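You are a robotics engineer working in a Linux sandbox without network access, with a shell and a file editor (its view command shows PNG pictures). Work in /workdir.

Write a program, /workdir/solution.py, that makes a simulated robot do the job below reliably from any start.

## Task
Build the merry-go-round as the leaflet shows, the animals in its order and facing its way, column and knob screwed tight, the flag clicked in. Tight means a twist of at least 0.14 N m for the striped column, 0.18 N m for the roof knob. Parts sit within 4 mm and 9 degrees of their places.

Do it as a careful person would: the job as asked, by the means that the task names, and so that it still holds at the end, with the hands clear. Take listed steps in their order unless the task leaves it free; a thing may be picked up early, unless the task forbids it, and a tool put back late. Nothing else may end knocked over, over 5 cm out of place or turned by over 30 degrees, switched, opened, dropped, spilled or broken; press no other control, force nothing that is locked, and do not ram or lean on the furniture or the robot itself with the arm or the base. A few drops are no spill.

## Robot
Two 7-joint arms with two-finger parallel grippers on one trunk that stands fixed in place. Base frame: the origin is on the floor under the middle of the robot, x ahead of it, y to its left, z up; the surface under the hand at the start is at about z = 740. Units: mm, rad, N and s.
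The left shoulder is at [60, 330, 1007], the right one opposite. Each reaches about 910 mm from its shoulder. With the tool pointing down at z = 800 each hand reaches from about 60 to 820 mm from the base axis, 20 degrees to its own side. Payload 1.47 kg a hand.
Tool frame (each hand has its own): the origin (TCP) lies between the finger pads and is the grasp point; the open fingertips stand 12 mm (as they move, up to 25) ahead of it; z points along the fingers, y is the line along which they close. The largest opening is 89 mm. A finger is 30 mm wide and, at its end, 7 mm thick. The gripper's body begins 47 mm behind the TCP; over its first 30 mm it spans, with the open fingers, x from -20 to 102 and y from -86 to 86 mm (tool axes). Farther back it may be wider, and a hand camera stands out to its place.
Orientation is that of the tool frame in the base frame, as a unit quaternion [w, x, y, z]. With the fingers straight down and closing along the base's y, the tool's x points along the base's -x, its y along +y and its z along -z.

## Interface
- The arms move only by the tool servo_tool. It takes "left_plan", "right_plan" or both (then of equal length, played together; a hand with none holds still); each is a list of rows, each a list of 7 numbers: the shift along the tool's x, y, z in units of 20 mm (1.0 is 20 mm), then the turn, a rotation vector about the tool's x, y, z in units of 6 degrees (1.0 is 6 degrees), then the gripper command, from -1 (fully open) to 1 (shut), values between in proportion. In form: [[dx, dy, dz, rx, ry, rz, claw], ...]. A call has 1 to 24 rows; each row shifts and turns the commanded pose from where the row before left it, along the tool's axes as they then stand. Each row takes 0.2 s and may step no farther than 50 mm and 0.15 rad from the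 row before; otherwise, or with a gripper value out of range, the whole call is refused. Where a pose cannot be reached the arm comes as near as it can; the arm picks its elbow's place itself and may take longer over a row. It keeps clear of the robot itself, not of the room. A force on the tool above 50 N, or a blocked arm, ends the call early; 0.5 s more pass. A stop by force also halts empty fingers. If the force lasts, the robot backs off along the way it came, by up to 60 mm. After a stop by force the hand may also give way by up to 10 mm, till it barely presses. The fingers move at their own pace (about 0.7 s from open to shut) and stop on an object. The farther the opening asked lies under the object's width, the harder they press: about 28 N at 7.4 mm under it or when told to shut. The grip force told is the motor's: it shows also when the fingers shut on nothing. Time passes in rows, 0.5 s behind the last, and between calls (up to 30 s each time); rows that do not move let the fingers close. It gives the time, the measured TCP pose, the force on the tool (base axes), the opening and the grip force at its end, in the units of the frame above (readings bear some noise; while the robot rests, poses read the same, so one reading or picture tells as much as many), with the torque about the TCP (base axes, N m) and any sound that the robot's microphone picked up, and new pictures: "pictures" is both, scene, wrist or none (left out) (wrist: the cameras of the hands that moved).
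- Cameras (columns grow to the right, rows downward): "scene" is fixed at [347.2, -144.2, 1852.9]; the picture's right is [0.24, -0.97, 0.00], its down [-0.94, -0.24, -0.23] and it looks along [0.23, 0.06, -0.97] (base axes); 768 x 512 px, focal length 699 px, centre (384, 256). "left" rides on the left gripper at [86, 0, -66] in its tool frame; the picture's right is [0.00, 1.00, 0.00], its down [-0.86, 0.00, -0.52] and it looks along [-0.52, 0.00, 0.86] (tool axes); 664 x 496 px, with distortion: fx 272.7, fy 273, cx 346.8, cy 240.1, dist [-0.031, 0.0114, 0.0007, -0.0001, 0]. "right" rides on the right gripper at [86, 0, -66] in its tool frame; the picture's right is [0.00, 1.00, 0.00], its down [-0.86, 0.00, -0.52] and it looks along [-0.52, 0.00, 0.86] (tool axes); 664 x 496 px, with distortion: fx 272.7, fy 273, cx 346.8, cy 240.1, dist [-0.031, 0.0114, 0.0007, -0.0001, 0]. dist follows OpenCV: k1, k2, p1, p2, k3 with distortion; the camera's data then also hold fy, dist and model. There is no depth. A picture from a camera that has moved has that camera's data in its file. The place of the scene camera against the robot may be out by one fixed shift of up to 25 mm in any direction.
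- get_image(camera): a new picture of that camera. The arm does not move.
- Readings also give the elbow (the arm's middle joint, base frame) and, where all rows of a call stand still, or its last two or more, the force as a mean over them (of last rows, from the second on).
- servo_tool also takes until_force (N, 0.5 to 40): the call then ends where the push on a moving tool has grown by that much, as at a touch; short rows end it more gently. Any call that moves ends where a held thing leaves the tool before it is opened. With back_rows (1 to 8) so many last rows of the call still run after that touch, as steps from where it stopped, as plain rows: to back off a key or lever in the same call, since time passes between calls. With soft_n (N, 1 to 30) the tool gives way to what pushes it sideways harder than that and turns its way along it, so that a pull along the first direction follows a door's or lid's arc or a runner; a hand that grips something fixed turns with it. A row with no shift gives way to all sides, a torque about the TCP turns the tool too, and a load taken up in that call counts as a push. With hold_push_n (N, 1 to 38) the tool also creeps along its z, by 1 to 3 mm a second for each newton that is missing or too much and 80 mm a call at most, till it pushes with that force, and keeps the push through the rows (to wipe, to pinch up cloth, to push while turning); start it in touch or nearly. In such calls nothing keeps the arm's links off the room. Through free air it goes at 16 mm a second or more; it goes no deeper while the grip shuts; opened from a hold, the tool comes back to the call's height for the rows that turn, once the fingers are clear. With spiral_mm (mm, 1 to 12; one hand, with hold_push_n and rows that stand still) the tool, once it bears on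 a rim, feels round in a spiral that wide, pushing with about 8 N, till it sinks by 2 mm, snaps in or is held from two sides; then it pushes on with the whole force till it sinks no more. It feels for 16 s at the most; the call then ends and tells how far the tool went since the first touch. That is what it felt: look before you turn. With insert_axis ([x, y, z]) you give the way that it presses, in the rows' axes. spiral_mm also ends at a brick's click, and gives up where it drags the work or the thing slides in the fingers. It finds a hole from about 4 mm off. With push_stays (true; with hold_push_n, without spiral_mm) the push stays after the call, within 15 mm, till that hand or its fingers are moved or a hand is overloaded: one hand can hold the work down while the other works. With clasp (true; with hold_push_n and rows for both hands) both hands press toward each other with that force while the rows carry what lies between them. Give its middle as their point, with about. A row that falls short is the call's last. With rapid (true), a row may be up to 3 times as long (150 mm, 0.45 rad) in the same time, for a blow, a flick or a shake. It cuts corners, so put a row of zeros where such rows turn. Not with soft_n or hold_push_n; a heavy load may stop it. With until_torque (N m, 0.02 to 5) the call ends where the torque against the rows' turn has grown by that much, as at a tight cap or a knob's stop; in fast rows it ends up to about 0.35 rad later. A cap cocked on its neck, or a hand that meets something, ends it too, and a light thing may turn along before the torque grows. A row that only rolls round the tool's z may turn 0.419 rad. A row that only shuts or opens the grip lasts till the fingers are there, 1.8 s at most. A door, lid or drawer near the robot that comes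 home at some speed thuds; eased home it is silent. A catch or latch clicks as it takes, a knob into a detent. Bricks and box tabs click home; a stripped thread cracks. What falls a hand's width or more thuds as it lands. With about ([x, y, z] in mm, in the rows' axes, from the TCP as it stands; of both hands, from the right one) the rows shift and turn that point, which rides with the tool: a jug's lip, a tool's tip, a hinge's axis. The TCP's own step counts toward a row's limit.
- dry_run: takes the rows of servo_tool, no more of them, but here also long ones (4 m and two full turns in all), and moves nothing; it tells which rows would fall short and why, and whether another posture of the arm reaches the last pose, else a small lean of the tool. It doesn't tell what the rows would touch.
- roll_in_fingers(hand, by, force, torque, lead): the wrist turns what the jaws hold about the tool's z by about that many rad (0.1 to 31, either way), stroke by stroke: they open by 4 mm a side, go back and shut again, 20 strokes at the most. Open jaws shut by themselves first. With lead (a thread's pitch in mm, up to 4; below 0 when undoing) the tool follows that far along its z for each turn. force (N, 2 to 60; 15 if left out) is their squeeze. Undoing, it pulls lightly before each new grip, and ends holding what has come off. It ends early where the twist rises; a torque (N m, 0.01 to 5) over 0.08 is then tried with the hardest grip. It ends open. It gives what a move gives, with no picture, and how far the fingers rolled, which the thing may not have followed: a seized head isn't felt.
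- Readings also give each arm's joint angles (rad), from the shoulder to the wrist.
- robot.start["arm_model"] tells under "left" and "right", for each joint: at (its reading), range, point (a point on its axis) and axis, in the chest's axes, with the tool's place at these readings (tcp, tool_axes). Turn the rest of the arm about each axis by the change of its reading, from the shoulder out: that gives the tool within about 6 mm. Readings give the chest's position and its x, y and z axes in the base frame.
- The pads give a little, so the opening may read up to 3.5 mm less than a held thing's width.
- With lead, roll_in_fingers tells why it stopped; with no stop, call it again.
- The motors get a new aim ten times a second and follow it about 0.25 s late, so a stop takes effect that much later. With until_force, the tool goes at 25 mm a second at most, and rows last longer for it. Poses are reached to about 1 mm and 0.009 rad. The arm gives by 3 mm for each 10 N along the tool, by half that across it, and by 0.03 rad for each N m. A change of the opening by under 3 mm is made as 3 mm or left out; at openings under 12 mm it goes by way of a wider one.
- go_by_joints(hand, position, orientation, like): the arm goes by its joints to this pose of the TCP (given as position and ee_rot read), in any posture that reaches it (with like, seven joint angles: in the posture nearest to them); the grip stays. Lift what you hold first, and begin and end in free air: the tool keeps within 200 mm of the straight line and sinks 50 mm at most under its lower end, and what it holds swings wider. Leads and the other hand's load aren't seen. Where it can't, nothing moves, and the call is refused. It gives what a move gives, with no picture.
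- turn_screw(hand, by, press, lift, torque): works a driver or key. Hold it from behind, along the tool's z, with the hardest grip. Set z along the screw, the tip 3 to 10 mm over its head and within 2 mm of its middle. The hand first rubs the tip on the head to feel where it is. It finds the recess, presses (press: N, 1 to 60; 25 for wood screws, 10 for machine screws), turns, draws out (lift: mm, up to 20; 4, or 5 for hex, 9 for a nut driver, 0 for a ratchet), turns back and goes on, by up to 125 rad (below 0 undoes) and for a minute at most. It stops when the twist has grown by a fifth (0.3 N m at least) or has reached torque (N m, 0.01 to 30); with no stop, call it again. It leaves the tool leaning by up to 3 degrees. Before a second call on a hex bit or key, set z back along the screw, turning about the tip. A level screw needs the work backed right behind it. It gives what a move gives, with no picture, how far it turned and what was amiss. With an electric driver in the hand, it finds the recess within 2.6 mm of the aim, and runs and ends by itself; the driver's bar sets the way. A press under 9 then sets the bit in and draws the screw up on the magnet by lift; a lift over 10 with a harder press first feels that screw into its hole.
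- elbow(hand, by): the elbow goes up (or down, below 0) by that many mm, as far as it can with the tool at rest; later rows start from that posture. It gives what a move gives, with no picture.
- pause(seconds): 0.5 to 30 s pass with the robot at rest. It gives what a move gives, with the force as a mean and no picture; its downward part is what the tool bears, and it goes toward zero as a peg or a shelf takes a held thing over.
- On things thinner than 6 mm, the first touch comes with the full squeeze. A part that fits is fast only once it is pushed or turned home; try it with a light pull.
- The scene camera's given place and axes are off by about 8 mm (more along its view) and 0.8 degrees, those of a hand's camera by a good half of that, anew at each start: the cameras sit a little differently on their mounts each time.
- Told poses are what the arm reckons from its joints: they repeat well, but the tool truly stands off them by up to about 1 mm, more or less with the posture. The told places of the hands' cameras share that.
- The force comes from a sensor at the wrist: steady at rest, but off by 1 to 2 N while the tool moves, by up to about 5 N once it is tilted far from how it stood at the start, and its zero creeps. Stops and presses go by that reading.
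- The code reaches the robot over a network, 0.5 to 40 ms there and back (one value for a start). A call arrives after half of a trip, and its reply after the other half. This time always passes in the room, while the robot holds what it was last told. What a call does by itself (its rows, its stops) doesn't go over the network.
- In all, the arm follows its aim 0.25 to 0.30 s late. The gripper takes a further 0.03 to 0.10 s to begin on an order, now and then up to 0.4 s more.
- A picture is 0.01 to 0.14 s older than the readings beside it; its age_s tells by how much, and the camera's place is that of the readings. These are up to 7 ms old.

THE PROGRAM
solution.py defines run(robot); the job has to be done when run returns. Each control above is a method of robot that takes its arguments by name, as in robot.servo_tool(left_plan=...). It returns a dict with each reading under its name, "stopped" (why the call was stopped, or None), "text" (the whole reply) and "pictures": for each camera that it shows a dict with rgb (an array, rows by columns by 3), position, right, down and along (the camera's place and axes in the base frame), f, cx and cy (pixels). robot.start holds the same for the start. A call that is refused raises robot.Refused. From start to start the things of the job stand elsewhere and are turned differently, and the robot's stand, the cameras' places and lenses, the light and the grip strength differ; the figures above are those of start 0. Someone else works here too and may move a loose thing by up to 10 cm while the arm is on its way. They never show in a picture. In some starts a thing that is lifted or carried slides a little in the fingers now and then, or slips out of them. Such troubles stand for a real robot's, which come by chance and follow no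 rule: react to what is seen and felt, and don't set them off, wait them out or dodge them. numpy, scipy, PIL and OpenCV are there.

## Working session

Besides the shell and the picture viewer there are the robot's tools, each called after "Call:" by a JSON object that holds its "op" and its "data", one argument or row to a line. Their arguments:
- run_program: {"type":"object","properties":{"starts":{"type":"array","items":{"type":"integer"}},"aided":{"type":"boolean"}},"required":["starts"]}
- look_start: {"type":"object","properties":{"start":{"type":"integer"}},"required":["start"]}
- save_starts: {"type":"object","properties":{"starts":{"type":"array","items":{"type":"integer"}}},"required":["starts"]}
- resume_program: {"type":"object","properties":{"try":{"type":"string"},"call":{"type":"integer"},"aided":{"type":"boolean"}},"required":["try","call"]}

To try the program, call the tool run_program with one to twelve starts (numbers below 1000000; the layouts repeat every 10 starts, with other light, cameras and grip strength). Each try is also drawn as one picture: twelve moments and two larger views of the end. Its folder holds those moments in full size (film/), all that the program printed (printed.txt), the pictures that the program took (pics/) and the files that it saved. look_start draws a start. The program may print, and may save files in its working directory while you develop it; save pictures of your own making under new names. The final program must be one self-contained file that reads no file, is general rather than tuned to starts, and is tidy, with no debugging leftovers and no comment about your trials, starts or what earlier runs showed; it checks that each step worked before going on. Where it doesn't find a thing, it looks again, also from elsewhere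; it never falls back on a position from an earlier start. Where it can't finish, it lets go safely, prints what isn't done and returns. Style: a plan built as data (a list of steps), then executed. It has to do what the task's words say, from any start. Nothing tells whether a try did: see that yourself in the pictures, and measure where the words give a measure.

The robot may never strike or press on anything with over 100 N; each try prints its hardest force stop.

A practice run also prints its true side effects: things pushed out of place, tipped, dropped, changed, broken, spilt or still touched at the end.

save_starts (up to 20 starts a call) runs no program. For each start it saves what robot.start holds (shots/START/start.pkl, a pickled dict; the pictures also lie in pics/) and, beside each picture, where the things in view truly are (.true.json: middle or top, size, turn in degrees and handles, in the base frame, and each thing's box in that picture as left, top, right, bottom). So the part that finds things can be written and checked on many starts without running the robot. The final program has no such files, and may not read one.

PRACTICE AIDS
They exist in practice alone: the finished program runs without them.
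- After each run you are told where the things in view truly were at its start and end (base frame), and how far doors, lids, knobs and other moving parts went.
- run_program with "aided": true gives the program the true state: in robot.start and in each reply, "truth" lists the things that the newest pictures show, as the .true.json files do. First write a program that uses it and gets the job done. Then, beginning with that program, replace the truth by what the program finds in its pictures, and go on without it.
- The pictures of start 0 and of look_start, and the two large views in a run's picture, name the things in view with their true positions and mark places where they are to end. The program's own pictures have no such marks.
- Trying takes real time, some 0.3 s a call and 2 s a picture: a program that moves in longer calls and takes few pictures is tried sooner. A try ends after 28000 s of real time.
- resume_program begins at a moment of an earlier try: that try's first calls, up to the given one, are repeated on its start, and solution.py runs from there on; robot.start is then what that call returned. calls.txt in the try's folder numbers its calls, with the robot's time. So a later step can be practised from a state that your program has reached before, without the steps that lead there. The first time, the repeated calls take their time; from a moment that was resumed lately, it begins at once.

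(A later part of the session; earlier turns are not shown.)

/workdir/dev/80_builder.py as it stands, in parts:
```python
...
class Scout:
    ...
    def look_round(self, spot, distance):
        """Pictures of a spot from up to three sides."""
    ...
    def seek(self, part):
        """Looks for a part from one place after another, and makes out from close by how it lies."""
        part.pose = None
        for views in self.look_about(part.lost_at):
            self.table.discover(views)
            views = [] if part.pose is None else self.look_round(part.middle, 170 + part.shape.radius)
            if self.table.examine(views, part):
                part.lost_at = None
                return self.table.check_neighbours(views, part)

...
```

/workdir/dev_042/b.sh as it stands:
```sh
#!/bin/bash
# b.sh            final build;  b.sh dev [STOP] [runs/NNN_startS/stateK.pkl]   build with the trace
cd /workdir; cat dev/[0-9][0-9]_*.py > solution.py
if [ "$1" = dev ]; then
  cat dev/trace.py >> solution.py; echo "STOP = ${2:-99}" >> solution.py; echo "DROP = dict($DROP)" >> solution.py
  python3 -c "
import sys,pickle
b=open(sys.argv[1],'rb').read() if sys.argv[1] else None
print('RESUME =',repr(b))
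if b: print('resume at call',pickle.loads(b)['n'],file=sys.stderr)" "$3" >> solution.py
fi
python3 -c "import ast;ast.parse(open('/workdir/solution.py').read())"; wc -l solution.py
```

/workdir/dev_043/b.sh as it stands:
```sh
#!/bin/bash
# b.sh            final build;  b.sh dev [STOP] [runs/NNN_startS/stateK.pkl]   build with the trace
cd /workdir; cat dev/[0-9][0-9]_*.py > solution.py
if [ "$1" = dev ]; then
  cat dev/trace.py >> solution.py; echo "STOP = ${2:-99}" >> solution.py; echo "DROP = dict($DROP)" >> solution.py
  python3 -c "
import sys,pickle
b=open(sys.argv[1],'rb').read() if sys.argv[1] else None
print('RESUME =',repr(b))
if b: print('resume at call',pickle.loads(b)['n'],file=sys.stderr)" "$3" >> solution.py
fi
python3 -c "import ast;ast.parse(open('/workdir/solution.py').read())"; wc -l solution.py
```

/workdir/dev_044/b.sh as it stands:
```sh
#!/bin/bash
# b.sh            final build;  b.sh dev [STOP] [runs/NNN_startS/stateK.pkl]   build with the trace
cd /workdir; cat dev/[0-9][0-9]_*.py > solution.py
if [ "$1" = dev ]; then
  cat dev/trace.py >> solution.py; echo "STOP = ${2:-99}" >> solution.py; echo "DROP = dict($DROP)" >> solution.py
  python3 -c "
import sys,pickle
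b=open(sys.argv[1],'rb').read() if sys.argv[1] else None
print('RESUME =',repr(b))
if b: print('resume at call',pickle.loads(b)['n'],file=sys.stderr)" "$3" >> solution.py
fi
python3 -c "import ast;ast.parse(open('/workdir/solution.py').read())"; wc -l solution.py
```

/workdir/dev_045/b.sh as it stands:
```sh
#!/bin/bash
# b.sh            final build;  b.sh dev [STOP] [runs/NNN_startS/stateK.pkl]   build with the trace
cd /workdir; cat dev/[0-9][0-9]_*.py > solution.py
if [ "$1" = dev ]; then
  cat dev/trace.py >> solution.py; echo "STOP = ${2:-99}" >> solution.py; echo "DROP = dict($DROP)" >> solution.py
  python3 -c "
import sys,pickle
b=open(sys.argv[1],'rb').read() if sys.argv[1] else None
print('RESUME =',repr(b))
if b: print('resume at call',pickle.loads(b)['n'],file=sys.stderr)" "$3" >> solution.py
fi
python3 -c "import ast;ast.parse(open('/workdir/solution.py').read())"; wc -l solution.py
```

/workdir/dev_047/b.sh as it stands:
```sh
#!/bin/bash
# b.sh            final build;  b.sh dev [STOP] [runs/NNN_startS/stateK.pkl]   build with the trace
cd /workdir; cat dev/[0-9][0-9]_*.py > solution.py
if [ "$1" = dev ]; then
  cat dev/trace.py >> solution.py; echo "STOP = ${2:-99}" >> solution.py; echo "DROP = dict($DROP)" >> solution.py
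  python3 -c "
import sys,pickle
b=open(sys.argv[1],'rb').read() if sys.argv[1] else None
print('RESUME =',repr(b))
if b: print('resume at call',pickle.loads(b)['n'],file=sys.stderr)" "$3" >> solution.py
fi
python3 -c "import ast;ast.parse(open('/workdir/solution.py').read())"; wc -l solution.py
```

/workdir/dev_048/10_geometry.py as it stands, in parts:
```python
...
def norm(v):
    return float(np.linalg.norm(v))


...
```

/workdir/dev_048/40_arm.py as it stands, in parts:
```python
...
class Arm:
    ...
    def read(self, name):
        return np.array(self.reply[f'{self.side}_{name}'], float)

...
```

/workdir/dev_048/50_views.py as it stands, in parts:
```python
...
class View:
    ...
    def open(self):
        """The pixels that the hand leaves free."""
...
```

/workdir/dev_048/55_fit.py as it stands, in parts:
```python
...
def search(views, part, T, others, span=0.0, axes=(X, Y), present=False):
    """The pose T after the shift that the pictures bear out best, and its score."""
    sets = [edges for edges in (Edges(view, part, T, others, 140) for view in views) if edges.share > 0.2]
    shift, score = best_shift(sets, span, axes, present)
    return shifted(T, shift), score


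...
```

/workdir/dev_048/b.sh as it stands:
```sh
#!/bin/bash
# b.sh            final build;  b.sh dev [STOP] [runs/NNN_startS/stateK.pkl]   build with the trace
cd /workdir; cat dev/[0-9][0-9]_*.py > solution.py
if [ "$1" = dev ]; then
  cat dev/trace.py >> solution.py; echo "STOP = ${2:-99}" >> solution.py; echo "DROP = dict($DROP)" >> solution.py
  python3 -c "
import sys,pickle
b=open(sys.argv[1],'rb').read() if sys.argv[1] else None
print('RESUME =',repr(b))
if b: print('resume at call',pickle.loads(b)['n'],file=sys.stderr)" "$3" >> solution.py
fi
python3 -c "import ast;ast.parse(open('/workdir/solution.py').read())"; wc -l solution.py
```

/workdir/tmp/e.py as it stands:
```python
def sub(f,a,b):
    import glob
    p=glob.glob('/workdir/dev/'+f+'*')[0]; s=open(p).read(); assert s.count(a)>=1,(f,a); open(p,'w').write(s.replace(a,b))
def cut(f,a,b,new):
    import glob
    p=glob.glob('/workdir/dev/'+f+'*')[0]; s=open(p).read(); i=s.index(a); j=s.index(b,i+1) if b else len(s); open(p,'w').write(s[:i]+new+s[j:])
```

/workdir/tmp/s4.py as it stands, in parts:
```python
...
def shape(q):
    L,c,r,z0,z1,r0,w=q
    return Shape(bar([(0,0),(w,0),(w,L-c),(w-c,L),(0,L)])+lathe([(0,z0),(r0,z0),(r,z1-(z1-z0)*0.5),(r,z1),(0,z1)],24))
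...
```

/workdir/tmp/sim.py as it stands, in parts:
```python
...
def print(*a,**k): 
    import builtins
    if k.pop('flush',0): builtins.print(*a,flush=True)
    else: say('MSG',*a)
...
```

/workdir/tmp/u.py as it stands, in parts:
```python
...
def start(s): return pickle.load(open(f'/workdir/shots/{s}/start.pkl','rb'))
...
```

View /workdir/tmp/a.png

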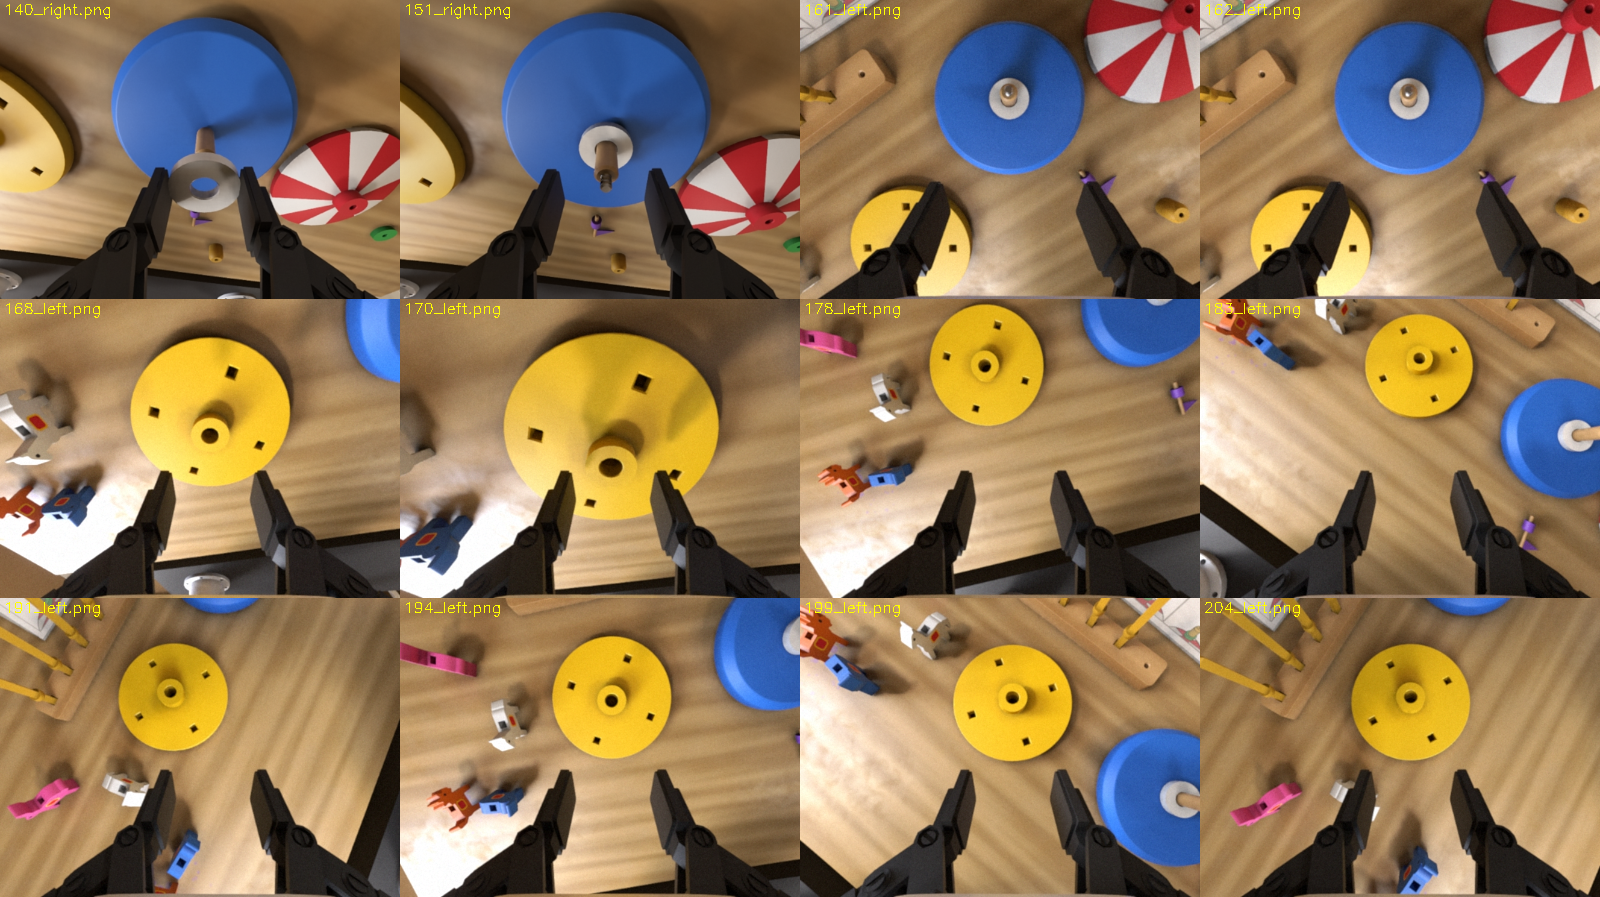

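```bash
cd /workdir; cat tmp/two.sh; tail -22 tmp/sim.py | cut -c1-330; export OMP_NUM_THREADS=1; timeout 570 tmp/two.sh fm 700 711 | cut -c1-260
```

```text
#!/bin/bash
# two.sh MODE first last
cd /workdir; export OMP_NUM_THREADS=1
(timeout ${T:-560} python3 tmp/sim.py $1 $(seq $2 2 $3) > tmp/o1.txt 2>&1 &  timeout ${T:-560} python3 tmp/sim.py $1 $(seq $(($2+1)) 2 $3) > tmp/o2.txt 2>&1; wait); cat tmp/o1.txt tmp/o2.txt | cut -c1-${W:-330}
    say('cleared')
    if 'c' in MODE: print(seed,S.log,flush=True); continue
    for step in PLAN:
        n=len(S.log)
        job=Job(step)
        while not job.done and job.tries<TRIES:
            try: b.attempt(job)
            except Trouble as e: print(e); b.recover()
            except Exception: res=traceback.format_exc()[-350:]; break
        ok=job.done
        if not ok:
            p=b.table.all(step.part,False)[0] if b.table.all(step.part,False) else None
            fails.append(step.part+' '+(fmt(p) if p and p.pose is not None else '')+' '+' | '.join(list(dict.fromkeys(S.log[n:]))[:7]))
            pickle.dump(dict(step=PLAN.index(step),parts=[(q.pose,q.built,q.slot) for q in b.table.parts]),open(f'/workdir/tmp/fail{seed}_{step.part[:4]}.pkl','wb'))
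            if p is None: break
            site=b.sites(step)[0]; p.pose,p.built,p.slot=shifted(site.pose,-Z*step.thread),True,site.slot; b.failures.clear()
    b.stand_clear()
    count=lambda w:sum(l.startswith(w) for l in S.log)
    print(seed,res,{w:count(w) for w in ('DROP','relay True','haul True','spin','swing','SHORT','CLOSE','MSG') if count(w)},'worst',max([float(l.split()[-1]) for l,m in zip(S.log,S.log[1:]) if l.startswith('arrange') and m.startswith('pick')]),f'rows {R.rows} {time.time()-t0:.0f}s',flush=True)
    if 'h' in MODE: print('   ',' '.join(f'{n[:4]} {len(h)}:{np.mean(h):.0f}/{max(h):.0f}' for n in dict.fromkeys(n for n,_ in S.high) for h in [[z for m,z in S.high if m==n]]),flush=True)
    for f in fails: print('    FAIL',f[:420],flush=True)
    for l in dict.fromkeys(l for l in S.log if l.startswith(('CLOSE','MSG')) and 'dropped' not in l and 'cannot be picked' not in l): print('    ',l,flush=True)
700 ok {'relay True': 2, 'spin': 2} worst inf rows 2672 53s
702 ok {'relay True': 1} worst inf rows 2382 42s
704 ok {} worst 3.8 rows 2253 38s
706 ok {'relay True': 1} worst inf rows 2486 43s
708 ok {'haul True': 1} worst 4.5 rows 2585 48s
710 ok {'relay True': 1, 'spin': 2} worst 5.1 rows 2520 45s
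701 ok {'relay True': 1, 'swing': 7} worst inf rows 2474 48s
703 ok {'spin': 1} worst 6.0 rows 2414 44s
705 ok {'spin': 1} worst 3.9 rows 2305 42s
707 ok {'spin': 4} worst 3.5 rows 2769 51s
709 ok {} worst 4.7 rows 2323 39s
711 ok {} worst 5.8 rows 2380 43s
```

```bash
cd /workdir && export OMP_NUM_THREADS=1; T=1700 W=300 tmp/two.sh fd 720 739
```

```text
Still running in the background as job /tmp/bash_jobs.1000/06a508c8352e (pid 12114).
```

```bash
cat /tmp/bash_jobs.1000/06a508c8352e/stdout
```

```text
720 ok {'DROP': 8, 'relay True': 2, 'haul True': 1, 'spin': 2, 'MSG': 8} worst inf rows 5140 89s
722 ok {'DROP': 9, 'relay True': 2, 'spin': 2, 'swing': 5, 'MSG': 9} worst inf rows 4921 79s
724 ok {'DROP': 6, 'relay True': 5, 'spin': 1, 'MSG': 6} worst inf rows 4983 80s
726 ok {'DROP': 8, 'relay True': 2, 'spin': 2, 'MSG': 8} worst inf rows 4551 69s
728 ok {'DROP': 4, 'relay True': 2, 'spin': 2, 'MSG': 4} worst inf rows 3821 62s
730 ok {'DROP': 9, 'relay True': 6, 'spin': 2, 'MSG': 9} worst inf rows 5953 102s
732 ok {'DROP': 8, 'relay True': 7, 'spin': 1, 'swing': 6, 'MSG': 8} worst inf rows 6192 100s
734 ok {'DROP': 7, 'relay True': 3, 'haul True': 1, 'spin': 1, 'MSG': 7} worst inf rows 4912 83s
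736 ok {'DROP': 7, 'relay True': 7, 'haul True': 1, 'MSG': 7} worst inf rows 5593 101s
738 ok {'DROP': 3, 'haul True': 1, 'spin': 2, 'MSG': 3} worst 5.9 rows 3340 56s
721 ok {'DROP': 6, 'haul True': 2, 'spin': 1, 'swing': 5, 'MSG': 6} worst 5.6 rows 4208 85s
723 ok {'DROP': 11, 'relay True': 1, 'haul True': 1, 'spin': 2, 'MSG': 17} worst 5.9 rows 7826 121s
    FAIL knob  arrange knob 1.5 | pick knob r (29, 20, 0, 0, 0) | DROP knob [753. -11.] up[ 0.  0. -1.] z75 x75 | MSG dropped | MSG the knob is nowhere to be seen
     MSG the knob is nowhere to be seen
725 ok {'DROP': 6, 'relay True': 2, 'spin': 1, 'MSG': 6} worst inf rows 4310 63s
727 ok {'DROP': 9, 'relay True': 5, 'haul True': 1, 'spin': 4, 'MSG': 9} worst inf rows 6612 99s
729 ok {'DROP': 6, 'relay True': 5, 'haul True': 1, 'MSG': 6} worst inf rows 5110 78s
731 ok {'DROP': 8, 'relay True': 6, 'haul True': 2, 'spin': 1, 'MSG': 8} worst inf rows 6260 112s
733 ok {'DROP': 5, 'relay True': 2, 'haul True': 1, 'spin': 3, 'MSG': 5} worst inf rows 4314 77s
735 ok {'DROP': 8, 'relay True': 4, 'haul True': 2, 'spin': 1, 'MSG': 8} worst inf rows 5769 94s
737 ok {'DROP': 9, 'relay True': 2, 'spin': 2, 'MSG': 9} worst inf rows 5131 69s
739 ok {'DROP': 7, 'relay True': 4, 'spin': 5, 'MSG': 7} worst inf rows 5234 77s
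```

```bash
cd /workdir && export OMP_NUM_THREADS=1; python3 - <<'E'
import sys; sys.path.insert(0,'/workdir/tmp')
from e import *
sub('80',"self.look_round(part.middle, 170 + part.shape.radius)\n","self.look_round(part.middle, 170 + part.shape.radius) or views\n")
E
python3 tmp/sim.py fdv 723 | tail -32 | cut -c1-250
```

```text
    MSG dropped
    arrange crown ring 0.8
    pick crown ring r (42, 160, 0, 0, 0)
    arrange knob 1.5
    pick knob r (29, 20, 0, 0, 0)
    DROP knob [753. -11.] up[ 0.  0. -1.] z75 x75
    MSG dropped
    arrange knob inf
    relay False [753. -11.] up[ 0.  0. -1.] z75 x75
    relay False [753. -11.] up[ 0.  0. -1.] z75 x75
    relay False [753. -11.] up[ 0.  0. -1.] z75 x75
    relay False [753. -11.] up[ 0.  0. -1.] z75 x75
    relay False [753. -11.] up[ 0.  0. -1.] z75 x75
    pick knob l ('clutch', 72)
    haul True
    arrange knob inf
    relay False [ 380. -220.] up[ 0.  0. -1.] z90 x90
    relay False [ 380. -220.] up[ 0.  0. -1.] z90 x90
    pick knob r (29, 0, -123, 0, 0)
    relay True lost
    arrange knob inf
    pick knob r (29, 0, -33, 0, 0)
    relay True lost
    arrange knob 1.2
    pick knob r (29, 60, 0, 0, 0)
    arrange flag 3.7
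    pick flag l (16, 282, 78, 0, 0)
    DROP flag [534. 104.] up[-0.2 -1.   0. ] z80 x-10
    MSG dropped
    arrange flag 3.2
    pick flag l (16, 78, 90, 0, 0)
723 ok {'DROP': 11, 'relay True': 3, 'haul True': 2, 'spin': 2, 'MSG': 11} worst inf rows 6568 121s
```

```bash
cd /workdir; python3 - <<'E'
import glob,re,numpy as np
B=np.array([[553,-39],[611,-50],[590,-29],[588,-65],[555,-31],[590,-30],[517,-12],[623,-166],[579,-52],[530,76]])
for f in sorted(glob.glob('runs/0[34]*/log.txt')):
    L=open(f).read().split('\n'); s=int(re.search(r'start(\d+)',f)[1])
    for i,l in enumerate(L):
        if 'left the tool' in l and not any('practice' in x for x in L[max(0,i-4):i]):
            p=np.array(re.search(r'\[([^\]]*)\]',l)[1].split(),float); print(f[5:17],p,round(np.linalg.norm(p[:2]-B[s%10])),L[i+1][5:50].strip())
E
```

```text
031_start5/l [ 727.1 -420.8  920.1] 414 travel failed R [ 727 -421  920]z[  0   0 -
034_start35/ [746.2 298.4 899.5] 364 !! Dropped the pole slipped out of the finge
034_start35/ [624.2 403.9 924.3] 435 travel failed L [624 404 924]z[-3 -5 -8]x[-4
034_start35/ [ 655.9  408.7 1053.8] 444 travel failed L [ 656  409 1054]z[ 1 -6 -8]x
034_start47/ [636.1  22.5 934.9] 189 travel failed L [636  22 935]z[ 0 -6 -8]x[ 0
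035_start55/ [684.   92.1 918.6] 154 travel failed L [684  92 919]z[-2 -5 -8]x[-3
036_start63/ [ 441.  -208.7  836.4] 206 travel failed R [ 441 -209  836]z[  0   3 -1
036_start63/ [679.1 305.9 865.5] 382 travel failed L [679 306 866]z[  0  -3 -10]x
036_start66/ [522.1  -9.9 834. ] 6 !! Dropped the bearing ring slipped out of
036_start66/ [ 621.  -486.9  799. ] 486 !! Dropped the column slipped out of the fin
036_start66/ [705.1 330.5 870.7] 391 travel failed L [705 330 871]z[ 5 -3 -8]x[ 7
040_start72/ [404.2 228.9 899. ] 318 travel failed L [404 229 899]z[ -1   2 -10]x
040_start73/ [ 630.7 -486.5  859.5] 424 travel failed R [ 631 -486  860]z[  0   0 -1
040_start77/ [723.7  -9.5 942.1] 186 travel failed R [724 -10 942]z[ 3  0 -9]x[-6
040_start78/ [752.6 358.4 912.8] 446 go_by l [ 379.7  400.2 1100.4] F [-0.5  0.4
040_start78/ [496.3 262.7 855.6] 325 travel failed L [496 263 856]z[  0   0 -1
042_start91/ [555.2  99.2 929.2] 159 travel failed L [555  99 929]z[ 3 -2 -9]x[ 8
042_start95/ [557.  117.7 936.2] 151 travel failed L [557 118 936]z[ 4 -1 -9]x[ 9
042_start98/ [548.4 101.2 936.2] 156 travel failed L [548 101 936]z[ 4 -1 -9]x[ 9
042_start98/ [753.7 392.8 825.6] 478 travel failed L [754 393 826]z[ 3 -5 -8]x[ 1
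042_start99/ [758.4 304.8 898.6] 323 !! Dropped the pole slipped out of the finge
042_start99/ [621.5 407.3 874.1] 344 travel failed L [622 407 874]z[ 4 -1 -9]x[7
043_start101 [533.9  78.3 959. ] 150 travel failed L [534  78 959]z[  1  -1 -10]x
043_start102 [350.  420.5 865.7] 510 travel failed L [350 420 866]z[-6 -1 -8]x[-8
043_start102 [381.3 125.9 805.5] 260 travel failed L [381 126 806]z[ 0  6 -8]x
043_start103 [373.7 255.8 864.2] 386 travel failed L [374 256 864]z[-3 -5 -8]x[-3
043_start103 [593.4 368.7 850.2] 434 travel failed L [593 369 850]z[ 5 -4 -8]x[ 6
043_start103 [ 386.3 -235.5  796. ] 264 !! Dropped the knob slipped out of the fin
043_start104 [ 444.2 -227.   898.2] 225 travel failed R [ 444 -227  898]z[  0   2
043_start105 [ 597.4 -286.9  823.6] 257 !! Dropped the roof slipped out of the finge
043_start105 [ 523.3 -479.1  907.8] 454 travel failed R [ 523 -479  908]z[-1  8 -
043_start107 [719.5  56.5 898.6] 243 !! Dropped the pole slipped out of the finge
043_start108 [636.9 119.1 989.9] 181 travel failed L [637 119 990]z[  3   1 -10]x
044_start113 [558.2 244.5 852.1] 311 travel failed L [558 244 852]z[ 4 -4 -8]x[ 5
044_start113 [ 595.9 -322.2  876.5] 257 travel failed R [ 596 -322  876]z[  0   0 -1
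044_start113 [ 596.  -323.8  890.3] 259 travel failed R [ 596 -324  890]z[  0   0 -1
044_start114 [458.8 349.1 828.9] 392 travel failed L [459 349 829]z[-2  4 -9]x[3
044_start115 [ 535.6 -263.4  895.2] 240 travel failed R [ 536 -263  895]z[  0   0 -1
044_start119 [750.4 282.  932.1] 302 travel failed L [750 282 932]z[ 4  0 -9]x[9
044_start119 [431.5 464.9 834.1] 401 travel failed L [432 465 834]z[-3 -2 -9]x[
044_start119 [372.4 325.4 811.2] 295 travel failed L [372 325 811]z[ 1 -8 -6]x
045_start121 [462.8 451.4 851.2] 523 travel failed L [463 451 851]z[ 6 -1 -8]x[8
045_start121 [421.5 112.6 828.4] 250 travel failed L [422 113 828]z[ 2  7 -7]x
045_start124 [ 598.2 -318.6  898. ] 291 travel failed R [ 598 -319  898]z[  0   0 -1
045_start124 [ 413.2 -179.1  942.9] 205 travel failed R [ 413 -179  943]z[ -2  -2 -1
045_start127 [552.   71.7 838.7] 248 travel failed L [552  72 839]z[  1   1 -10]x
045_start127 [ 438.4 -470.  1013.5] 356 travel failed R [ 438 -470 1014]z[  0   0 -1
047_start144 [414.8 180.6 897.8] 254 travel failed L [415 181 898]z[ 0  5 -9]x[0
047_start149 [552.5 370.7 905.6] 296 travel failed L [552 371 906]z[ 6  0 -8]x[ 8
```

```bash
cd /workdir && dev/b.sh && awk 'length>120' solution.py | head -3; DROP='L0="column,pole,knob,lion",L1="pole,pony,flag,roof",L2="platform,elephant,knob,pole",L3="column,rabbit,crown ring,flag",L4="bearing ring,pole,lion,knob",L5="column,pony,roof,flag",L6="pole,pole,elephant,knob",L7="platform,rabbit,crown ring,flag",L8="column,lion,roof,knob",L9="bearing ring,pole,pony,elephant"' dev/b.sh dev && rm -rf dev_049 && cp -r dev dev_049; pgrep -fa python
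```

```text
2575 solution.py
2745 solution.py
```

Call:
{"op": "run_program", "data": {
  "starts": [160,161,162,163,164,165,166,167,168,169],
  "aided": true
}}

```text
start 160: the program ran to its end; ended at 2378 s after 1406 calls; force stops 0; side effects: none; picture: runs/049_start160/film.png
truly, at the start (base frame, mm): merry-go-round base middle [553.0, -40.0, 783.0], turned -96.0 degrees; bearing ring middle [435.0, -475.0, 744.0], turned 82.0 degrees; round platform middle [399.0, 209.0, 756.0], turned -96.0 degrees; square pole middle [723.0, 213.0, 805.0], turned -89.0 degrees; wooden pony middle [611.0, 254.0, 773.0], turned -140.0 degrees; square pole middle [723.0, 158.0, 805.0], turned -89.0 degrees; wooden elephant middle [816.0, 430.0, 770.0], turned -61.0 degrees; square pole middle [724.0, 103.0, 805.0], turned -89.0 degrees; wooden rabbit middle [768.0, 279.0, 774.0], turned 164.0 degrees; square pole middle [724.0, 48.0, 805.0], turned -89.0 degrees; wooden lion middle [438.0, 352.0, 768.0], turned -11.0 degrees; striped roof middle [441.0, -286.0, 763.0], turned 84.0 degrees; crown ring middle [626.0, -467.0, 744.0], turned 79.0 degrees; striped column middle [681.0, -269.0, 756.0], turned 53.0 degrees; roof knob middle [753.0, -132.0, 753.0], turned -80.0 degrees; peg flag middle [625.0, 109.0, 745.0], turned -18.0 degrees
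truly, at the end (base frame, mm): merry-go-round base middle [553.0, -40.0, 783.0], turned -97.0 degrees; round platform middle [553.0, -41.0, 796.0], turned -15.0 degrees; square pole middle [537.0, -104.0, 840.0], turned 165.0 degrees; wooden pony middle [611.0, 254.0, 773.0], turned -140.0 degrees; square pole middle [376.0, 161.0, 748.0], turned 135.0 degrees; wooden elephant middle [816.0, 430.0, 770.0], turned -61.0 degrees; square pole middle [617.0, -57.0, 840.0], turned 165.0 degrees; wooden rabbit middle [768.0, 279.0, 774.0], turned 164.0 degrees; square pole middle [489.0, -24.0, 840.0], turned -105.0 degrees; wooden lion middle [438.0, 352.0, 768.0], turned -11.0 degrees; striped roof middle [441.0, -286.0, 763.0], turned 84.0 degrees; crown ring middle [626.0, -467.0, 744.0], turned 79.0 degrees; striped column middle [553.0, -40.0, 891.0], turned -53.0 degrees; roof knob middle [753.0, -132.0, 753.0], turned -80.0 degrees; peg flag middle [623.0, 114.0, 745.0], turned 5.0 degrees
Moved: the column has slid, and hangs from the fingers
Trouble: the right hand was stopped on its way
Trouble: the column cannot be picked up
Moved: the column has slid to the fingertips
Dropped: the pole slipped out of the fingers
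Dropped: the pole slipped out of the fingers
Trouble: the pole is not in its place
Trouble: the pole does not go in
time cap

start 161: the program ran to its end; ended at 2196 s after 1066 calls; force stops 0; side effects: none; picture: runs/049_start161/film.png
truly, at the start (base frame, mm): merry-go-round base middle [612.0, -51.0, 783.0], turned -90.0 degrees; bearing ring middle [731.0, -269.0, 744.0], turned -15.0 degrees; round platform middle [522.0, 197.0, 756.0], turned -34.0 degrees; square pole middle [762.0, 308.0, 805.0], turned -92.0 degrees; wooden pony middle [584.0, 383.0, 773.0], turned -177.0 degrees; square pole middle [760.0, 253.0, 805.0], turned -92.0 degrees; wooden elephant middle [461.0, 434.0, 770.0], turned -97.0 degrees; square pole middle [758.0, 198.0, 805.0], turned -92.0 degrees; wooden rabbit middle [689.0, 448.0, 774.0], turned 65.0 degrees; square pole middle [756.0, 143.0, 805.0], turned -92.0 degrees; wooden lion middle [471.0, 517.0, 768.0], turned 12.0 degrees; striped roof middle [575.0, -270.0, 763.0], turned -90.0 degrees; crown ring middle [493.0, -465.0, 744.0], turned -113.0 degrees; striped column middle [829.0, -334.0, 756.0], turned -112.0 degrees; roof knob middle [345.0, -158.0, 753.0], turned -177.0 degrees; peg flag middle [446.0, -97.0, 745.0], turned -78.0 degrees
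truly, at the end (base frame, mm): merry-go-round base middle [611.0, -51.0, 783.0], turned -94.0 degrees; round platform middle [611.0, -50.0, 796.0], turned -153.0 degrees; wooden pony middle [581.0, 9.0, 842.0], turned -153.0 degrees; square pole middle [641.0, -109.0, 840.0], turned 117.0 degrees; wooden elephant middle [554.0, -83.0, 839.0], turned -65.0 degrees; wooden rabbit middle [640.0, -109.0, 843.0], turned 29.0 degrees; square pole middle [552.0, -80.0, 840.0], turned 27.0 degrees; wooden lion middle [670.0, -20.0, 837.0], turned 118.0 degrees; striped roof middle [611.0, -50.0, 928.0], turned 156.0 degrees; crown ring middle [611.0, -50.0, 955.0], turned -88.0 degrees; striped column middle [611.0, -51.0, 891.0], turned -85.0 degrees; roof knob middle [611.0, -51.0, 971.0], turned 173.0 degrees; peg flag middle [600.0, -58.0, 1004.0], turned -145.0 degrees
Dropped: the pole slipped out of the fingers
Dropped: the pony slipped out of the fingers
Dropped: the roof slipped out of the fingers
Dropped: the flag slipped out of the fingers
the merry-go-round is built

start 162: the program ran to its end; ended at 1958 s after 730 calls; force stops 0; side effects: none; picture: runs/049_start162/film.png
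truly, at the start (base frame, mm): merry-go-round base middle [590.0, -30.0, 783.0], turned -90.0 degrees; bearing ring middle [397.0, -479.0, 744.0], turned -77.0 degrees; round platform middle [441.0, 199.0, 756.0], turned 76.0 degrees; square pole middle [737.0, 344.0, 805.0], turned -86.0 degrees; wooden pony middle [339.0, 419.0, 773.0], turned 170.0 degrees; square pole middle [741.0, 290.0, 805.0], turned -86.0 degrees; wooden elephant middle [455.0, 372.0, 770.0], turned -151.0 degrees; square pole middle [745.0, 235.0, 805.0], turned -86.0 degrees; wooden rabbit middle [624.0, 416.0, 774.0], turned -179.0 degrees; square pole middle [748.0, 180.0, 805.0], turned -86.0 degrees; wooden lion middle [642.0, 118.0, 768.0], turned -161.0 degrees; striped roof middle [455.0, -274.0, 763.0], turned -113.0 degrees; crown ring middle [496.0, -504.0, 744.0], turned -100.0 degrees; striped column middle [720.0, -510.0, 756.0], turned 16.0 degrees; roof knob middle [758.0, -280.0, 753.0], turned 30.0 degrees; peg flag middle [610.0, -253.0, 745.0], turned -82.0 degrees
truly, at the end (base frame, mm): merry-go-round base middle [588.0, -30.0, 783.0], turned -95.0 degrees; round platform middle [588.0, -30.0, 796.0], turned 33.0 degrees; square pole middle [534.0, -67.0, 840.0], turned -147.0 degrees; wooden pony middle [339.0, 419.0, 773.0], turned 170.0 degrees; square pole middle [625.0, 150.0, 748.0], turned 142.0 degrees; wooden elephant middle [455.0, 372.0, 770.0], turned -151.0 degrees; square pole middle [625.0, -84.0, 840.0], turned 34.0 degrees; wooden rabbit middle [624.0, 416.0, 774.0], turned -179.0 degrees; square pole middle [552.0, 25.0, 840.0], turned -147.0 degrees; wooden lion middle [646.0, 124.0, 768.0], turned -162.0 degrees; striped roof middle [455.0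, -274.0, 763.0], turned -113.0 degrees; crown ring middle [496.0, -504.0, 744.0], turned -100.0 degrees; striped column middle [588.0, -30.0, 891.0], turned -62.0 degrees; roof knob middle [758.0, -280.0, 753.0], turned 30.0 degrees; peg flag middle [610.0, -253.0, 745.0], turned -82.0 degrees; pole holder middle [743.0, 235.0, 751.0], turned -87.0 degrees
Dropped: the platform slipped out of the fingers
Dropped: the pole slipped out of the fingers
Trouble: the pole cannot be picked up
time cap

start 163: the program ran to its end; ended at 2770 s after 1581 calls; force stops 0; side effects: merry flag on the floor; picture: runs/049_start163/film.png
truly, at the start (base frame, mm): merry-go-round base middle [588.0, -67.0, 783.0], turned -87.0 degrees; bearing ring middle [631.0, -487.0, 744.0], turned 123.0 degrees; round platform middle [558.0, 169.0, 756.0], turned 88.0 degrees; square pole middle [735.0, 260.0, 805.0], turned -90.0 degrees; wooden pony middle [368.0, 246.0, 773.0], turned -116.0 degrees; square pole middle [735.0, 205.0, 805.0], turned -90.0 degrees; wooden elephant middle [333.0, 335.0, 770.0], turned -3.0 degrees; square pole middle [735.0, 150.0, 805.0], turned -90.0 degrees; wooden rabbit middle [797.0, 339.0, 774.0], turned -94.0 degrees; square pole middle [735.0, 95.0, 805.0], turned -90.0 degrees; wooden lion middle [603.0, 361.0, 768.0], turned -39.0 degrees; striped roof middle [596.0, -323.0, 763.0], turned -87.0 degrees; crown ring middle [589.0, -580.0, 744.0], turned 97.0 degrees; striped column middle [442.0, -221.0, 756.0], turned -83.0 degrees; roof knob middle [759.0, -222.0, 753.0], turned 41.0 degrees; peg flag middle [433.0, -76.0, 745.0], turned -55.0 degrees
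truly, at the end (base frame, mm): merry-go-round base middle [587.0, -66.0, 783.0], turned -88.0 degrees; round platform middle [588.0, -66.0, 796.0], turned -164.0 degrees; square pole middle [524.0, -85.0, 840.0], turned 15.0 degrees; wooden pony middle [606.0, -129.0, 842.0], turned 16.0 degrees; square pole middle [606.0, -130.0, 840.0], turned -164.0 degrees; wooden elephant middle [650.0, -44.0, 839.0], turned 107.0 degrees; square pole middle [569.0, -3.0, 840.0], turned 16.0 degrees; wooden rabbit middle [570.0, -3.0, 843.0], turned -164.0 degrees; wooden lion middle [525.0, -86.0, 837.0], turned -75.0 degrees; striped roof middle [588.0, -66.0, 928.0], turned -92.0 degrees; crown ring middle [588.0, -66.0, 955.0], turned -51.0 degrees; striped column middle [587.0, -66.0, 891.0], turned 122.0 degrees; roof knob middle [587.0, -66.0, 972.0], turned 14.0 degrees
Moved: the column has slid, and hangs from the fingers
Dropped: the rabbit slipped out of the fingers
Dropped: the crown ring slipped out of the fingers
Dropped: the flag slipped out of the fingers
Trouble: the flag is nowhere to be seen
Trouble: the flag is nowhere to be seen
Trouble: the flag is nowhere to be seen
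Trouble: the flag is nowhere to be seen
Trouble: the flag is nowhere to be seen
Trouble: the flag is nowhere to be seen
not done: flag

start 164: the program ran to its end; ended at 2082 s after 1052 calls; force stops 0; side effects: none; picture: runs/049_start164/film.png
truly, at the start (base frame, mm): merry-go-round base middle [554.0, -33.0, 783.0], turned -85.0 degrees; bearing ring middle [523.0, -451.0, 744.0], turned 54.0 degrees; round platform middle [579.0, 196.0, 756.0], turned 2.0 degrees; square pole middle [741.0, 353.0, 805.0], turned -95.0 degrees; wooden pony middle [474.0, 394.0, 773.0], turned -57.0 degrees; square pole middle [736.0, 299.0, 805.0], turned -95.0 degrees; wooden elephant middle [403.0, 268.0, 770.0], turned 116.0 degrees; square pole middle [732.0, 244.0, 805.0], turned -95.0 degrees; wooden rabbit middle [380.0, 416.0, 774.0], turned -67.0 degrees; square pole middle [727.0, 189.0, 805.0], turned -95.0 degrees; wooden lion middle [623.0, 472.0, 768.0], turned -136.0 degrees; striped roof middle [516.0, -269.0, 763.0], turned -85.0 degrees; crown ring middle [644.0, -510.0, 744.0], turned -20.0 degrees; striped column middle [695.0, -129.0, 756.0], turned -89.0 degrees; roof knob middle [712.0, -341.0, 753.0], turned -92.0 degrees; peg flag middle [742.0, -212.0, 745.0], turned 108.0 degrees
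truly, at the end (base frame, mm): merry-go-round base middle [554.0, -27.0, 783.0], turned -92.0 degrees; round platform middle [555.0, -27.0, 796.0], turned -23.0 degrees; square pole middle [494.0, 0.0, 840.0], turned 67.0 degrees; wooden pony middle [494.0, -1.0, 842.0], turned -113.0 degrees; wooden elephant middle [532.0, -89.0, 839.0], turned -24.0 degrees; square pole middle [581.0, 34.0, 840.0], turned -113.0 degrees; wooden rabbit middle [615.0, -53.0, 843.0], turned 66.0 degrees; square pole middle [529.0, -87.0, 840.0], turned 66.0 degrees; wooden lion middle [580.0, 35.0, 837.0], turned 157.0 degrees; striped roof middle [555.0, -27.0, 928.0], turned -71.0 degrees; crown ring middle [555.0, -27.0, 955.0], turned 56.0 degrees; striped column middle [554.0, -27.0, 891.0], turned 114.0 degrees; roof knob middle [554.0, -27.0, 972.0], turned -135.0 degrees; peg flag middle [542.0, -32.0, 1004.0], turned -157.0 degrees
Dropped: the bearing ring slipped out of the fingers
Dropped: the pole slipped out of the fingers
Dropped: the lion slipped out of the fingers
Dropped: the lion slipped out of the fingers
Dropped: the knob slipped out of the fingers
the merry-go-round is built

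start 165: the program ran to its end; ended at 2577 s after 1328 calls; force stops 0; side effects: none; picture: runs/049_start165/film.png
truly, at the start (base frame, mm): merry-go-round base middle [590.0, -30.0, 783.0], turned -90.0 degrees; bearing ring middle [354.0, -335.0, 744.0], turned -97.0 degrees; round platform middle [570.0, 187.0, 756.0], turned -3.0 degrees; square pole middle [752.0, 299.0, 805.0], turned -92.0 degrees; wooden pony middle [378.0, 306.0, 773.0], turned -96.0 degrees; square pole middle [750.0, 244.0, 805.0], turned -92.0 degrees; wooden elephant middle [572.0, 476.0, 770.0], turned 58.0 degrees; square pole middle [749.0, 189.0, 805.0], turned -92.0 degrees; wooden rabbit middle [580.0, 374.0, 774.0], turned 179.0 degrees; square pole middle [747.0, 134.0, 805.0], turned -92.0 degrees; wooden lion middle [717.0, 412.0, 768.0], turned 101.0 degrees; striped roof middle [599.0, -286.0, 763.0], turned -100.0 degrees; crown ring middle [429.0, -85.0, 744.0], turned 70.0 degrees; striped column middle [411.0, -396.0, 756.0], turned 120.0 degrees; roof knob middle [728.0, -430.0, 753.0], turned 78.0 degrees; peg flag middle [771.0, -238.0, 745.0], turned 157.0 degrees
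truly, at the end (base frame, mm): merry-go-round base middle [584.0, -73.0, 783.0], turned -136.0 degrees; round platform middle [584.0, -74.0, 796.0], turned -110.0 degrees; square pole middle [561.0, -136.0, 840.0], turned -110.0 degrees; wooden pony middle [646.0, -97.0, 842.0], turned 70.0 degrees; wooden elephant middle [603.0, -11.0, 839.0], turned 160.0 degrees; square pole middle [522.0, -51.0, 840.0], turned -110.0 degrees; wooden rabbit middle [522.0, -51.0, 843.0], turned -110.0 degrees; square pole middle [607.0, -12.0, 840.0], turned 160.0 degrees; wooden lion middle [562.0, -137.0, 837.0], turned -21.0 degrees; striped roof middle [584.0, -73.0, 928.0], turned -7.0 degrees; crown ring middle [583.0, -73.0, 955.0], turned -98.0 degrees; striped column middle [584.0, -73.0, 891.0], turned -156.0 degrees; roof knob middle [584.0, -73.0, 971.0], turned 121.0 degrees; peg flag middle [594.0, -65.0, 1004.0], turned 38.0 degrees
Dropped: the column slipped out of the fingers
Trouble: the column does not come tight
Dropped: the pony slipped out of the fingers
Dropped: the roof slipped out of the fingers
Dropped: the flag slipped out of the fingers
Trouble: the fingers did not get hold of the flag
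the merry-go-round is built

start 166: the program ran to its end; ended at 1914 s after 718 calls; force stops 0; side effects: none; picture: runs/049_start166/film.png
truly, at the start (base frame, mm): merry-go-round base middle [517.0, -13.0, 783.0], turned 0.0 degrees; bearing ring middle [800.0, -312.0, 744.0], turned -166.0 degrees; round platform middle [419.0, 234.0, 756.0], turned 68.0 degrees; square pole middle [736.0, 231.0, 805.0], turned -87.0 degrees; wooden pony middle [480.0, 455.0, 773.0], turned 100.0 degrees; square pole middle [740.0, 176.0, 805.0], turned -87.0 degrees; wooden elephant middle [560.0, 418.0, 770.0], turned -122.0 degrees; square pole middle [743.0, 121.0, 805.0], turned -87.0 degrees; wooden rabbit middle [665.0, 144.0, 774.0], turned 108.0 degrees; square pole middle [746.0, 66.0, 805.0], turned -87.0 degrees; wooden lion middle [716.0, 326.0, 768.0], turned -29.0 degrees; striped roof middle [550.0, -263.0, 763.0], turned -110.0 degrees; crown ring middle [380.0, -336.0, 744.0], turned 64.0 degrees; striped column middle [827.0, -462.0, 756.0], turned 10.0 degrees; roof knob middle [713.0, -238.0, 753.0], turned 169.0 degrees; peg flag middle [744.0, -133.0, 745.0], turned -40.0 degrees
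truly, at the end (base frame, mm): merry-go-round base middle [517.0, -13.0, 783.0], turned 0.0 degrees; round platform middle [517.0, -14.0, 796.0], turned 8.0 degrees; square pole middle [582.0, -4.0, 840.0], turned -172.0 degrees; wooden pony middle [480.0, 455.0, 773.0], turned 100.0 degrees; square pole middle [596.0, 147.0, 748.0], turned -27.0 degrees; wooden elephant middle [560.0, 418.0, 770.0], turned -122.0 degrees; square pole middle [701.0, 54.0, 748.0], turned -172.0 degrees; wooden rabbit middle [665.0, 144.0, 774.0], turned 109.0 degrees; square pole middle [452.0, -22.0, 840.0], turned -82.0 degrees; wooden lion middle [716.0, 326.0, 768.0], turned -29.0 degrees; striped roof middle [550.0, -263.0, 763.0], turned -110.0 degrees; crown ring middle [380.0, -336.0, 744.0], turned 64.0 degrees; striped column middle [517.0, -13.0, 891.0], turned 128.0 degrees; roof knob middle [713.0, -238.0, 753.0], turned 169.0 degrees; peg flag middle [744.0, -133.0, 745.0], turned -40.0 degrees; pole holder middle [742.0, 121.0, 751.0], turned -87.0 degrees
Dropped: the pole slipped out of the fingers
Dropped: the pole slipped out of the fingers
Trouble: the fingers did not get hold of the pole
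Trouble: the pole cannot be picked up
time cap

start 167: the program ran to its end; ended at 2548 s after 1316 calls; force stops 0; side effects: none; picture: runs/049_start167/film.png
truly, at the start (base frame, mm): merry-go-round base middle [623.0, -166.0, 783.0], turned -98.0 degrees; bearing ring middle [714.0, -581.0, 744.0], turned 17.0 degrees; round platform middle [482.0, 76.0, 756.0], turned 171.0 degrees; square pole middle [746.0, 219.0, 805.0], turned -98.0 degrees; wooden pony middle [824.0, 214.0, 773.0], turned 69.0 degrees; square pole middle [738.0, 164.0, 805.0], turned -98.0 degrees; wooden elephant middle [637.0, 323.0, 770.0], turned -20.0 degrees; square pole middle [731.0, 110.0, 805.0], turned -98.0 degrees; wooden rabbit middle [486.0, 386.0, 774.0], turned -135.0 degrees; square pole middle [723.0, 55.0, 805.0], turned -98.0 degrees; wooden lion middle [405.0, 242.0, 768.0], turned -119.0 degrees; striped roof middle [424.0, -479.0, 763.0], turned 169.0 degrees; crown ring middle [830.0, -412.0, 744.0], turned -84.0 degrees; striped column middle [638.0, -449.0, 756.0], turned -94.0 degrees; roof knob middle [401.0, -231.0, 753.0], turned 14.0 degrees; peg flag middle [673.0, 160.0, 745.0], turned 123.0 degrees
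truly, at the end (base frame, mm): merry-go-round base middle [623.0, -164.0, 783.0], turned -103.0 degrees; round platform middle [624.0, -164.0, 796.0], turned -34.0 degrees; square pole middle [586.0, -218.0, 840.0], turned 55.0 degrees; wooden elephant middle [567.0, -130.0, 839.0], turned -124.0 degrees; wooden rabbit middle [586.0, -218.0, 843.0], turned -35.0 degrees; wooden lion middle [679.0, -200.0, 837.0], turned 55.0 degrees; striped roof middle [624.0, -163.0, 928.0], turned 165.0 degrees; crown ring middle [624.0, -164.0, 955.0], turned -60.0 degrees; roof knob middle [623.0, -164.0, 972.0], turned 1.0 degrees; peg flag middle [636.0, -159.0, 1004.0], turned 22.0 degrees
Dropped: the platform slipped out of the fingers
Dropped: the rabbit slipped out of the fingers
Dropped: the crown ring slipped out of the fingers
Dropped: the flag slipped out of the fingers
the merry-go-round is built

start 168: the program ran to its end; ended at 2124 s after 1075 calls; force stops 0; side effects: none; picture: runs/049_start168/film.png
truly, at the start (base frame, mm): merry-go-round base middle [580.0, -52.0, 783.0], turned 93.0 degrees; bearing ring middle [755.0, -482.0, 744.0], turned 51.0 degrees; round platform middle [599.0, 216.0, 756.0], turned -83.0 degrees; square pole middle [753.0, 359.0, 805.0], turned -92.0 degrees; wooden pony middle [517.0, 407.0, 773.0], turned 148.0 degrees; square pole middle [751.0, 304.0, 805.0], turned -92.0 degrees; wooden elephant middle [359.0, 178.0, 770.0], turned 129.0 degrees; square pole middle [749.0, 249.0, 805.0], turned -92.0 degrees; wooden rabbit middle [604.0, 418.0, 774.0], turned -123.0 degrees; square pole middle [747.0, 194.0, 805.0], turned -92.0 degrees; wooden lion middle [774.0, 472.0, 768.0], turned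 111.0 degrees; striped roof middle [555.0, -290.0, 763.0], turned -91.0 degrees; crown ring middle [573.0, -452.0, 744.0], turned 40.0 degrees; striped column middle [394.0, -428.0, 756.0], turned 4.0 degrees; roof knob middle [747.0, -206.0, 753.0], turned -67.0 degrees; peg flag middle [728.0, -66.0, 745.0], turned 162.0 degrees
truly, at the end (base frame, mm): merry-go-round base middle [581.0, -51.0, 783.0], turned 91.0 degrees; round platform middle [581.0, -51.0, 796.0], turned -116.0 degrees; square pole middle [610.0, 8.0, 840.0], turned 64.0 degrees; wooden pony middle [522.0, -21.0, 842.0], turned -118.0 degrees; wooden elephant middle [555.0, -112.0, 839.0], turned -25.0 degrees; square pole middle [551.0, -110.0, 840.0], turned 65.0 degrees; wooden rabbit middle [640.0, -81.0, 843.0], turned 63.0 degrees; wooden lion middle [610.0, 9.0, 837.0], turned 154.0 degrees; striped roof middle [581.0, -51.0, 928.0], turned 1.0 degrees; crown ring middle [582.0, -51.0, 955.0], turned 116.0 degrees; striped column middle [581.0, -51.0, 891.0], turned 89.0 degrees; roof knob middle [581.0, -51.0, 971.0], turned -54.0 degrees; peg flag middle [593.0, -46.0, 1004.0], turned 21.0 degrees
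Moved: the column has slid to the fingertips
Dropped: the lion slipped out of the fingers
Dropped: the roof slipped out of the fingers
Dropped: the knob slipped out of the fingers
the merry-go-round is built

start 169: the program ran to its end; ended at 1985 s after 936 calls; force stops 0; side effects: none; picture: runs/049_start169/film.png
truly, at the start (base frame, mm): merry-go-round base middle [530.0, 76.0, 783.0], turned -71.0 degrees; bearing ring middle [748.0, -104.0, 744.0], turned 43.0 degrees; round platform middle [448.0, 370.0, 756.0], turned -98.0 degrees; square pole middle [765.0, 415.0, 805.0], turned -91.0 degrees; wooden pony middle [816.0, 547.0, 773.0], turned -159.0 degrees; square pole middle [764.0, 360.0, 805.0], turned -91.0 degrees; wooden elephant middle [667.0, 456.0, 770.0], turned 7.0 degrees; square pole middle [763.0, 305.0, 805.0], turned -91.0 degrees; wooden rabbit middle [514.0, 581.0, 774.0], turned 19.0 degrees; square pole middle [762.0, 250.0, 805.0], turned -91.0 degrees; wooden lion middle [398.0, 548.0, 768.0], turned 61.0 degrees; striped roof middle [539.0, -305.0, 763.0], turned -78.0 degrees; crown ring middle [742.0, -423.0, 744.0], turned -91.0 degrees; striped column middle [730.0, 70.0, 756.0], turned -110.0 degrees; roof knob middle [531.0, -114.0, 753.0], turned -163.0 degrees; peg flag middle [650.0, 321.0, 745.0], turned 158.0 degrees
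truly, at the end (base frame, mm): merry-go-round base middle [530.0, 77.0, 783.0], turned -75.0 degrees; round platform middle [530.0, 77.0, 796.0], turned -67.0 degrees; wooden pony middle [591.0, 104.0, 842.0], turned 113.0 degrees; square pole middle [556.0, 17.0, 840.0], turned 24.0 degrees; wooden rabbit middle [469.0, 52.0, 843.0], turned -67.0 degrees; square pole middle [469.0, 51.0, 840.0], turned -67.0 degrees; wooden lion middle [558.0, 17.0, 837.0], turned 24.0 degrees; striped roof middle [530.0, 77.0, 928.0], turned -60.0 degrees; crown ring middle [530.0, 77.0, 955.0], turned -51.0 degrees; striped column middle [530.0, 77.0, 891.0], turned -123.0 degrees; roof knob middle [530.0, 77.0, 972.0], turned -163.0 degrees; peg flag middle [519.0, 85.0, 1004.0], turned 142.0 degrees
Dropped: the bearing ring slipped out of the fingers
Dropped: the pole slipped out of the fingers
Dropped: the pony slipped out of the fingers
Dropped: the elephant slipped out of the fingers
the merry-go-round is built
```

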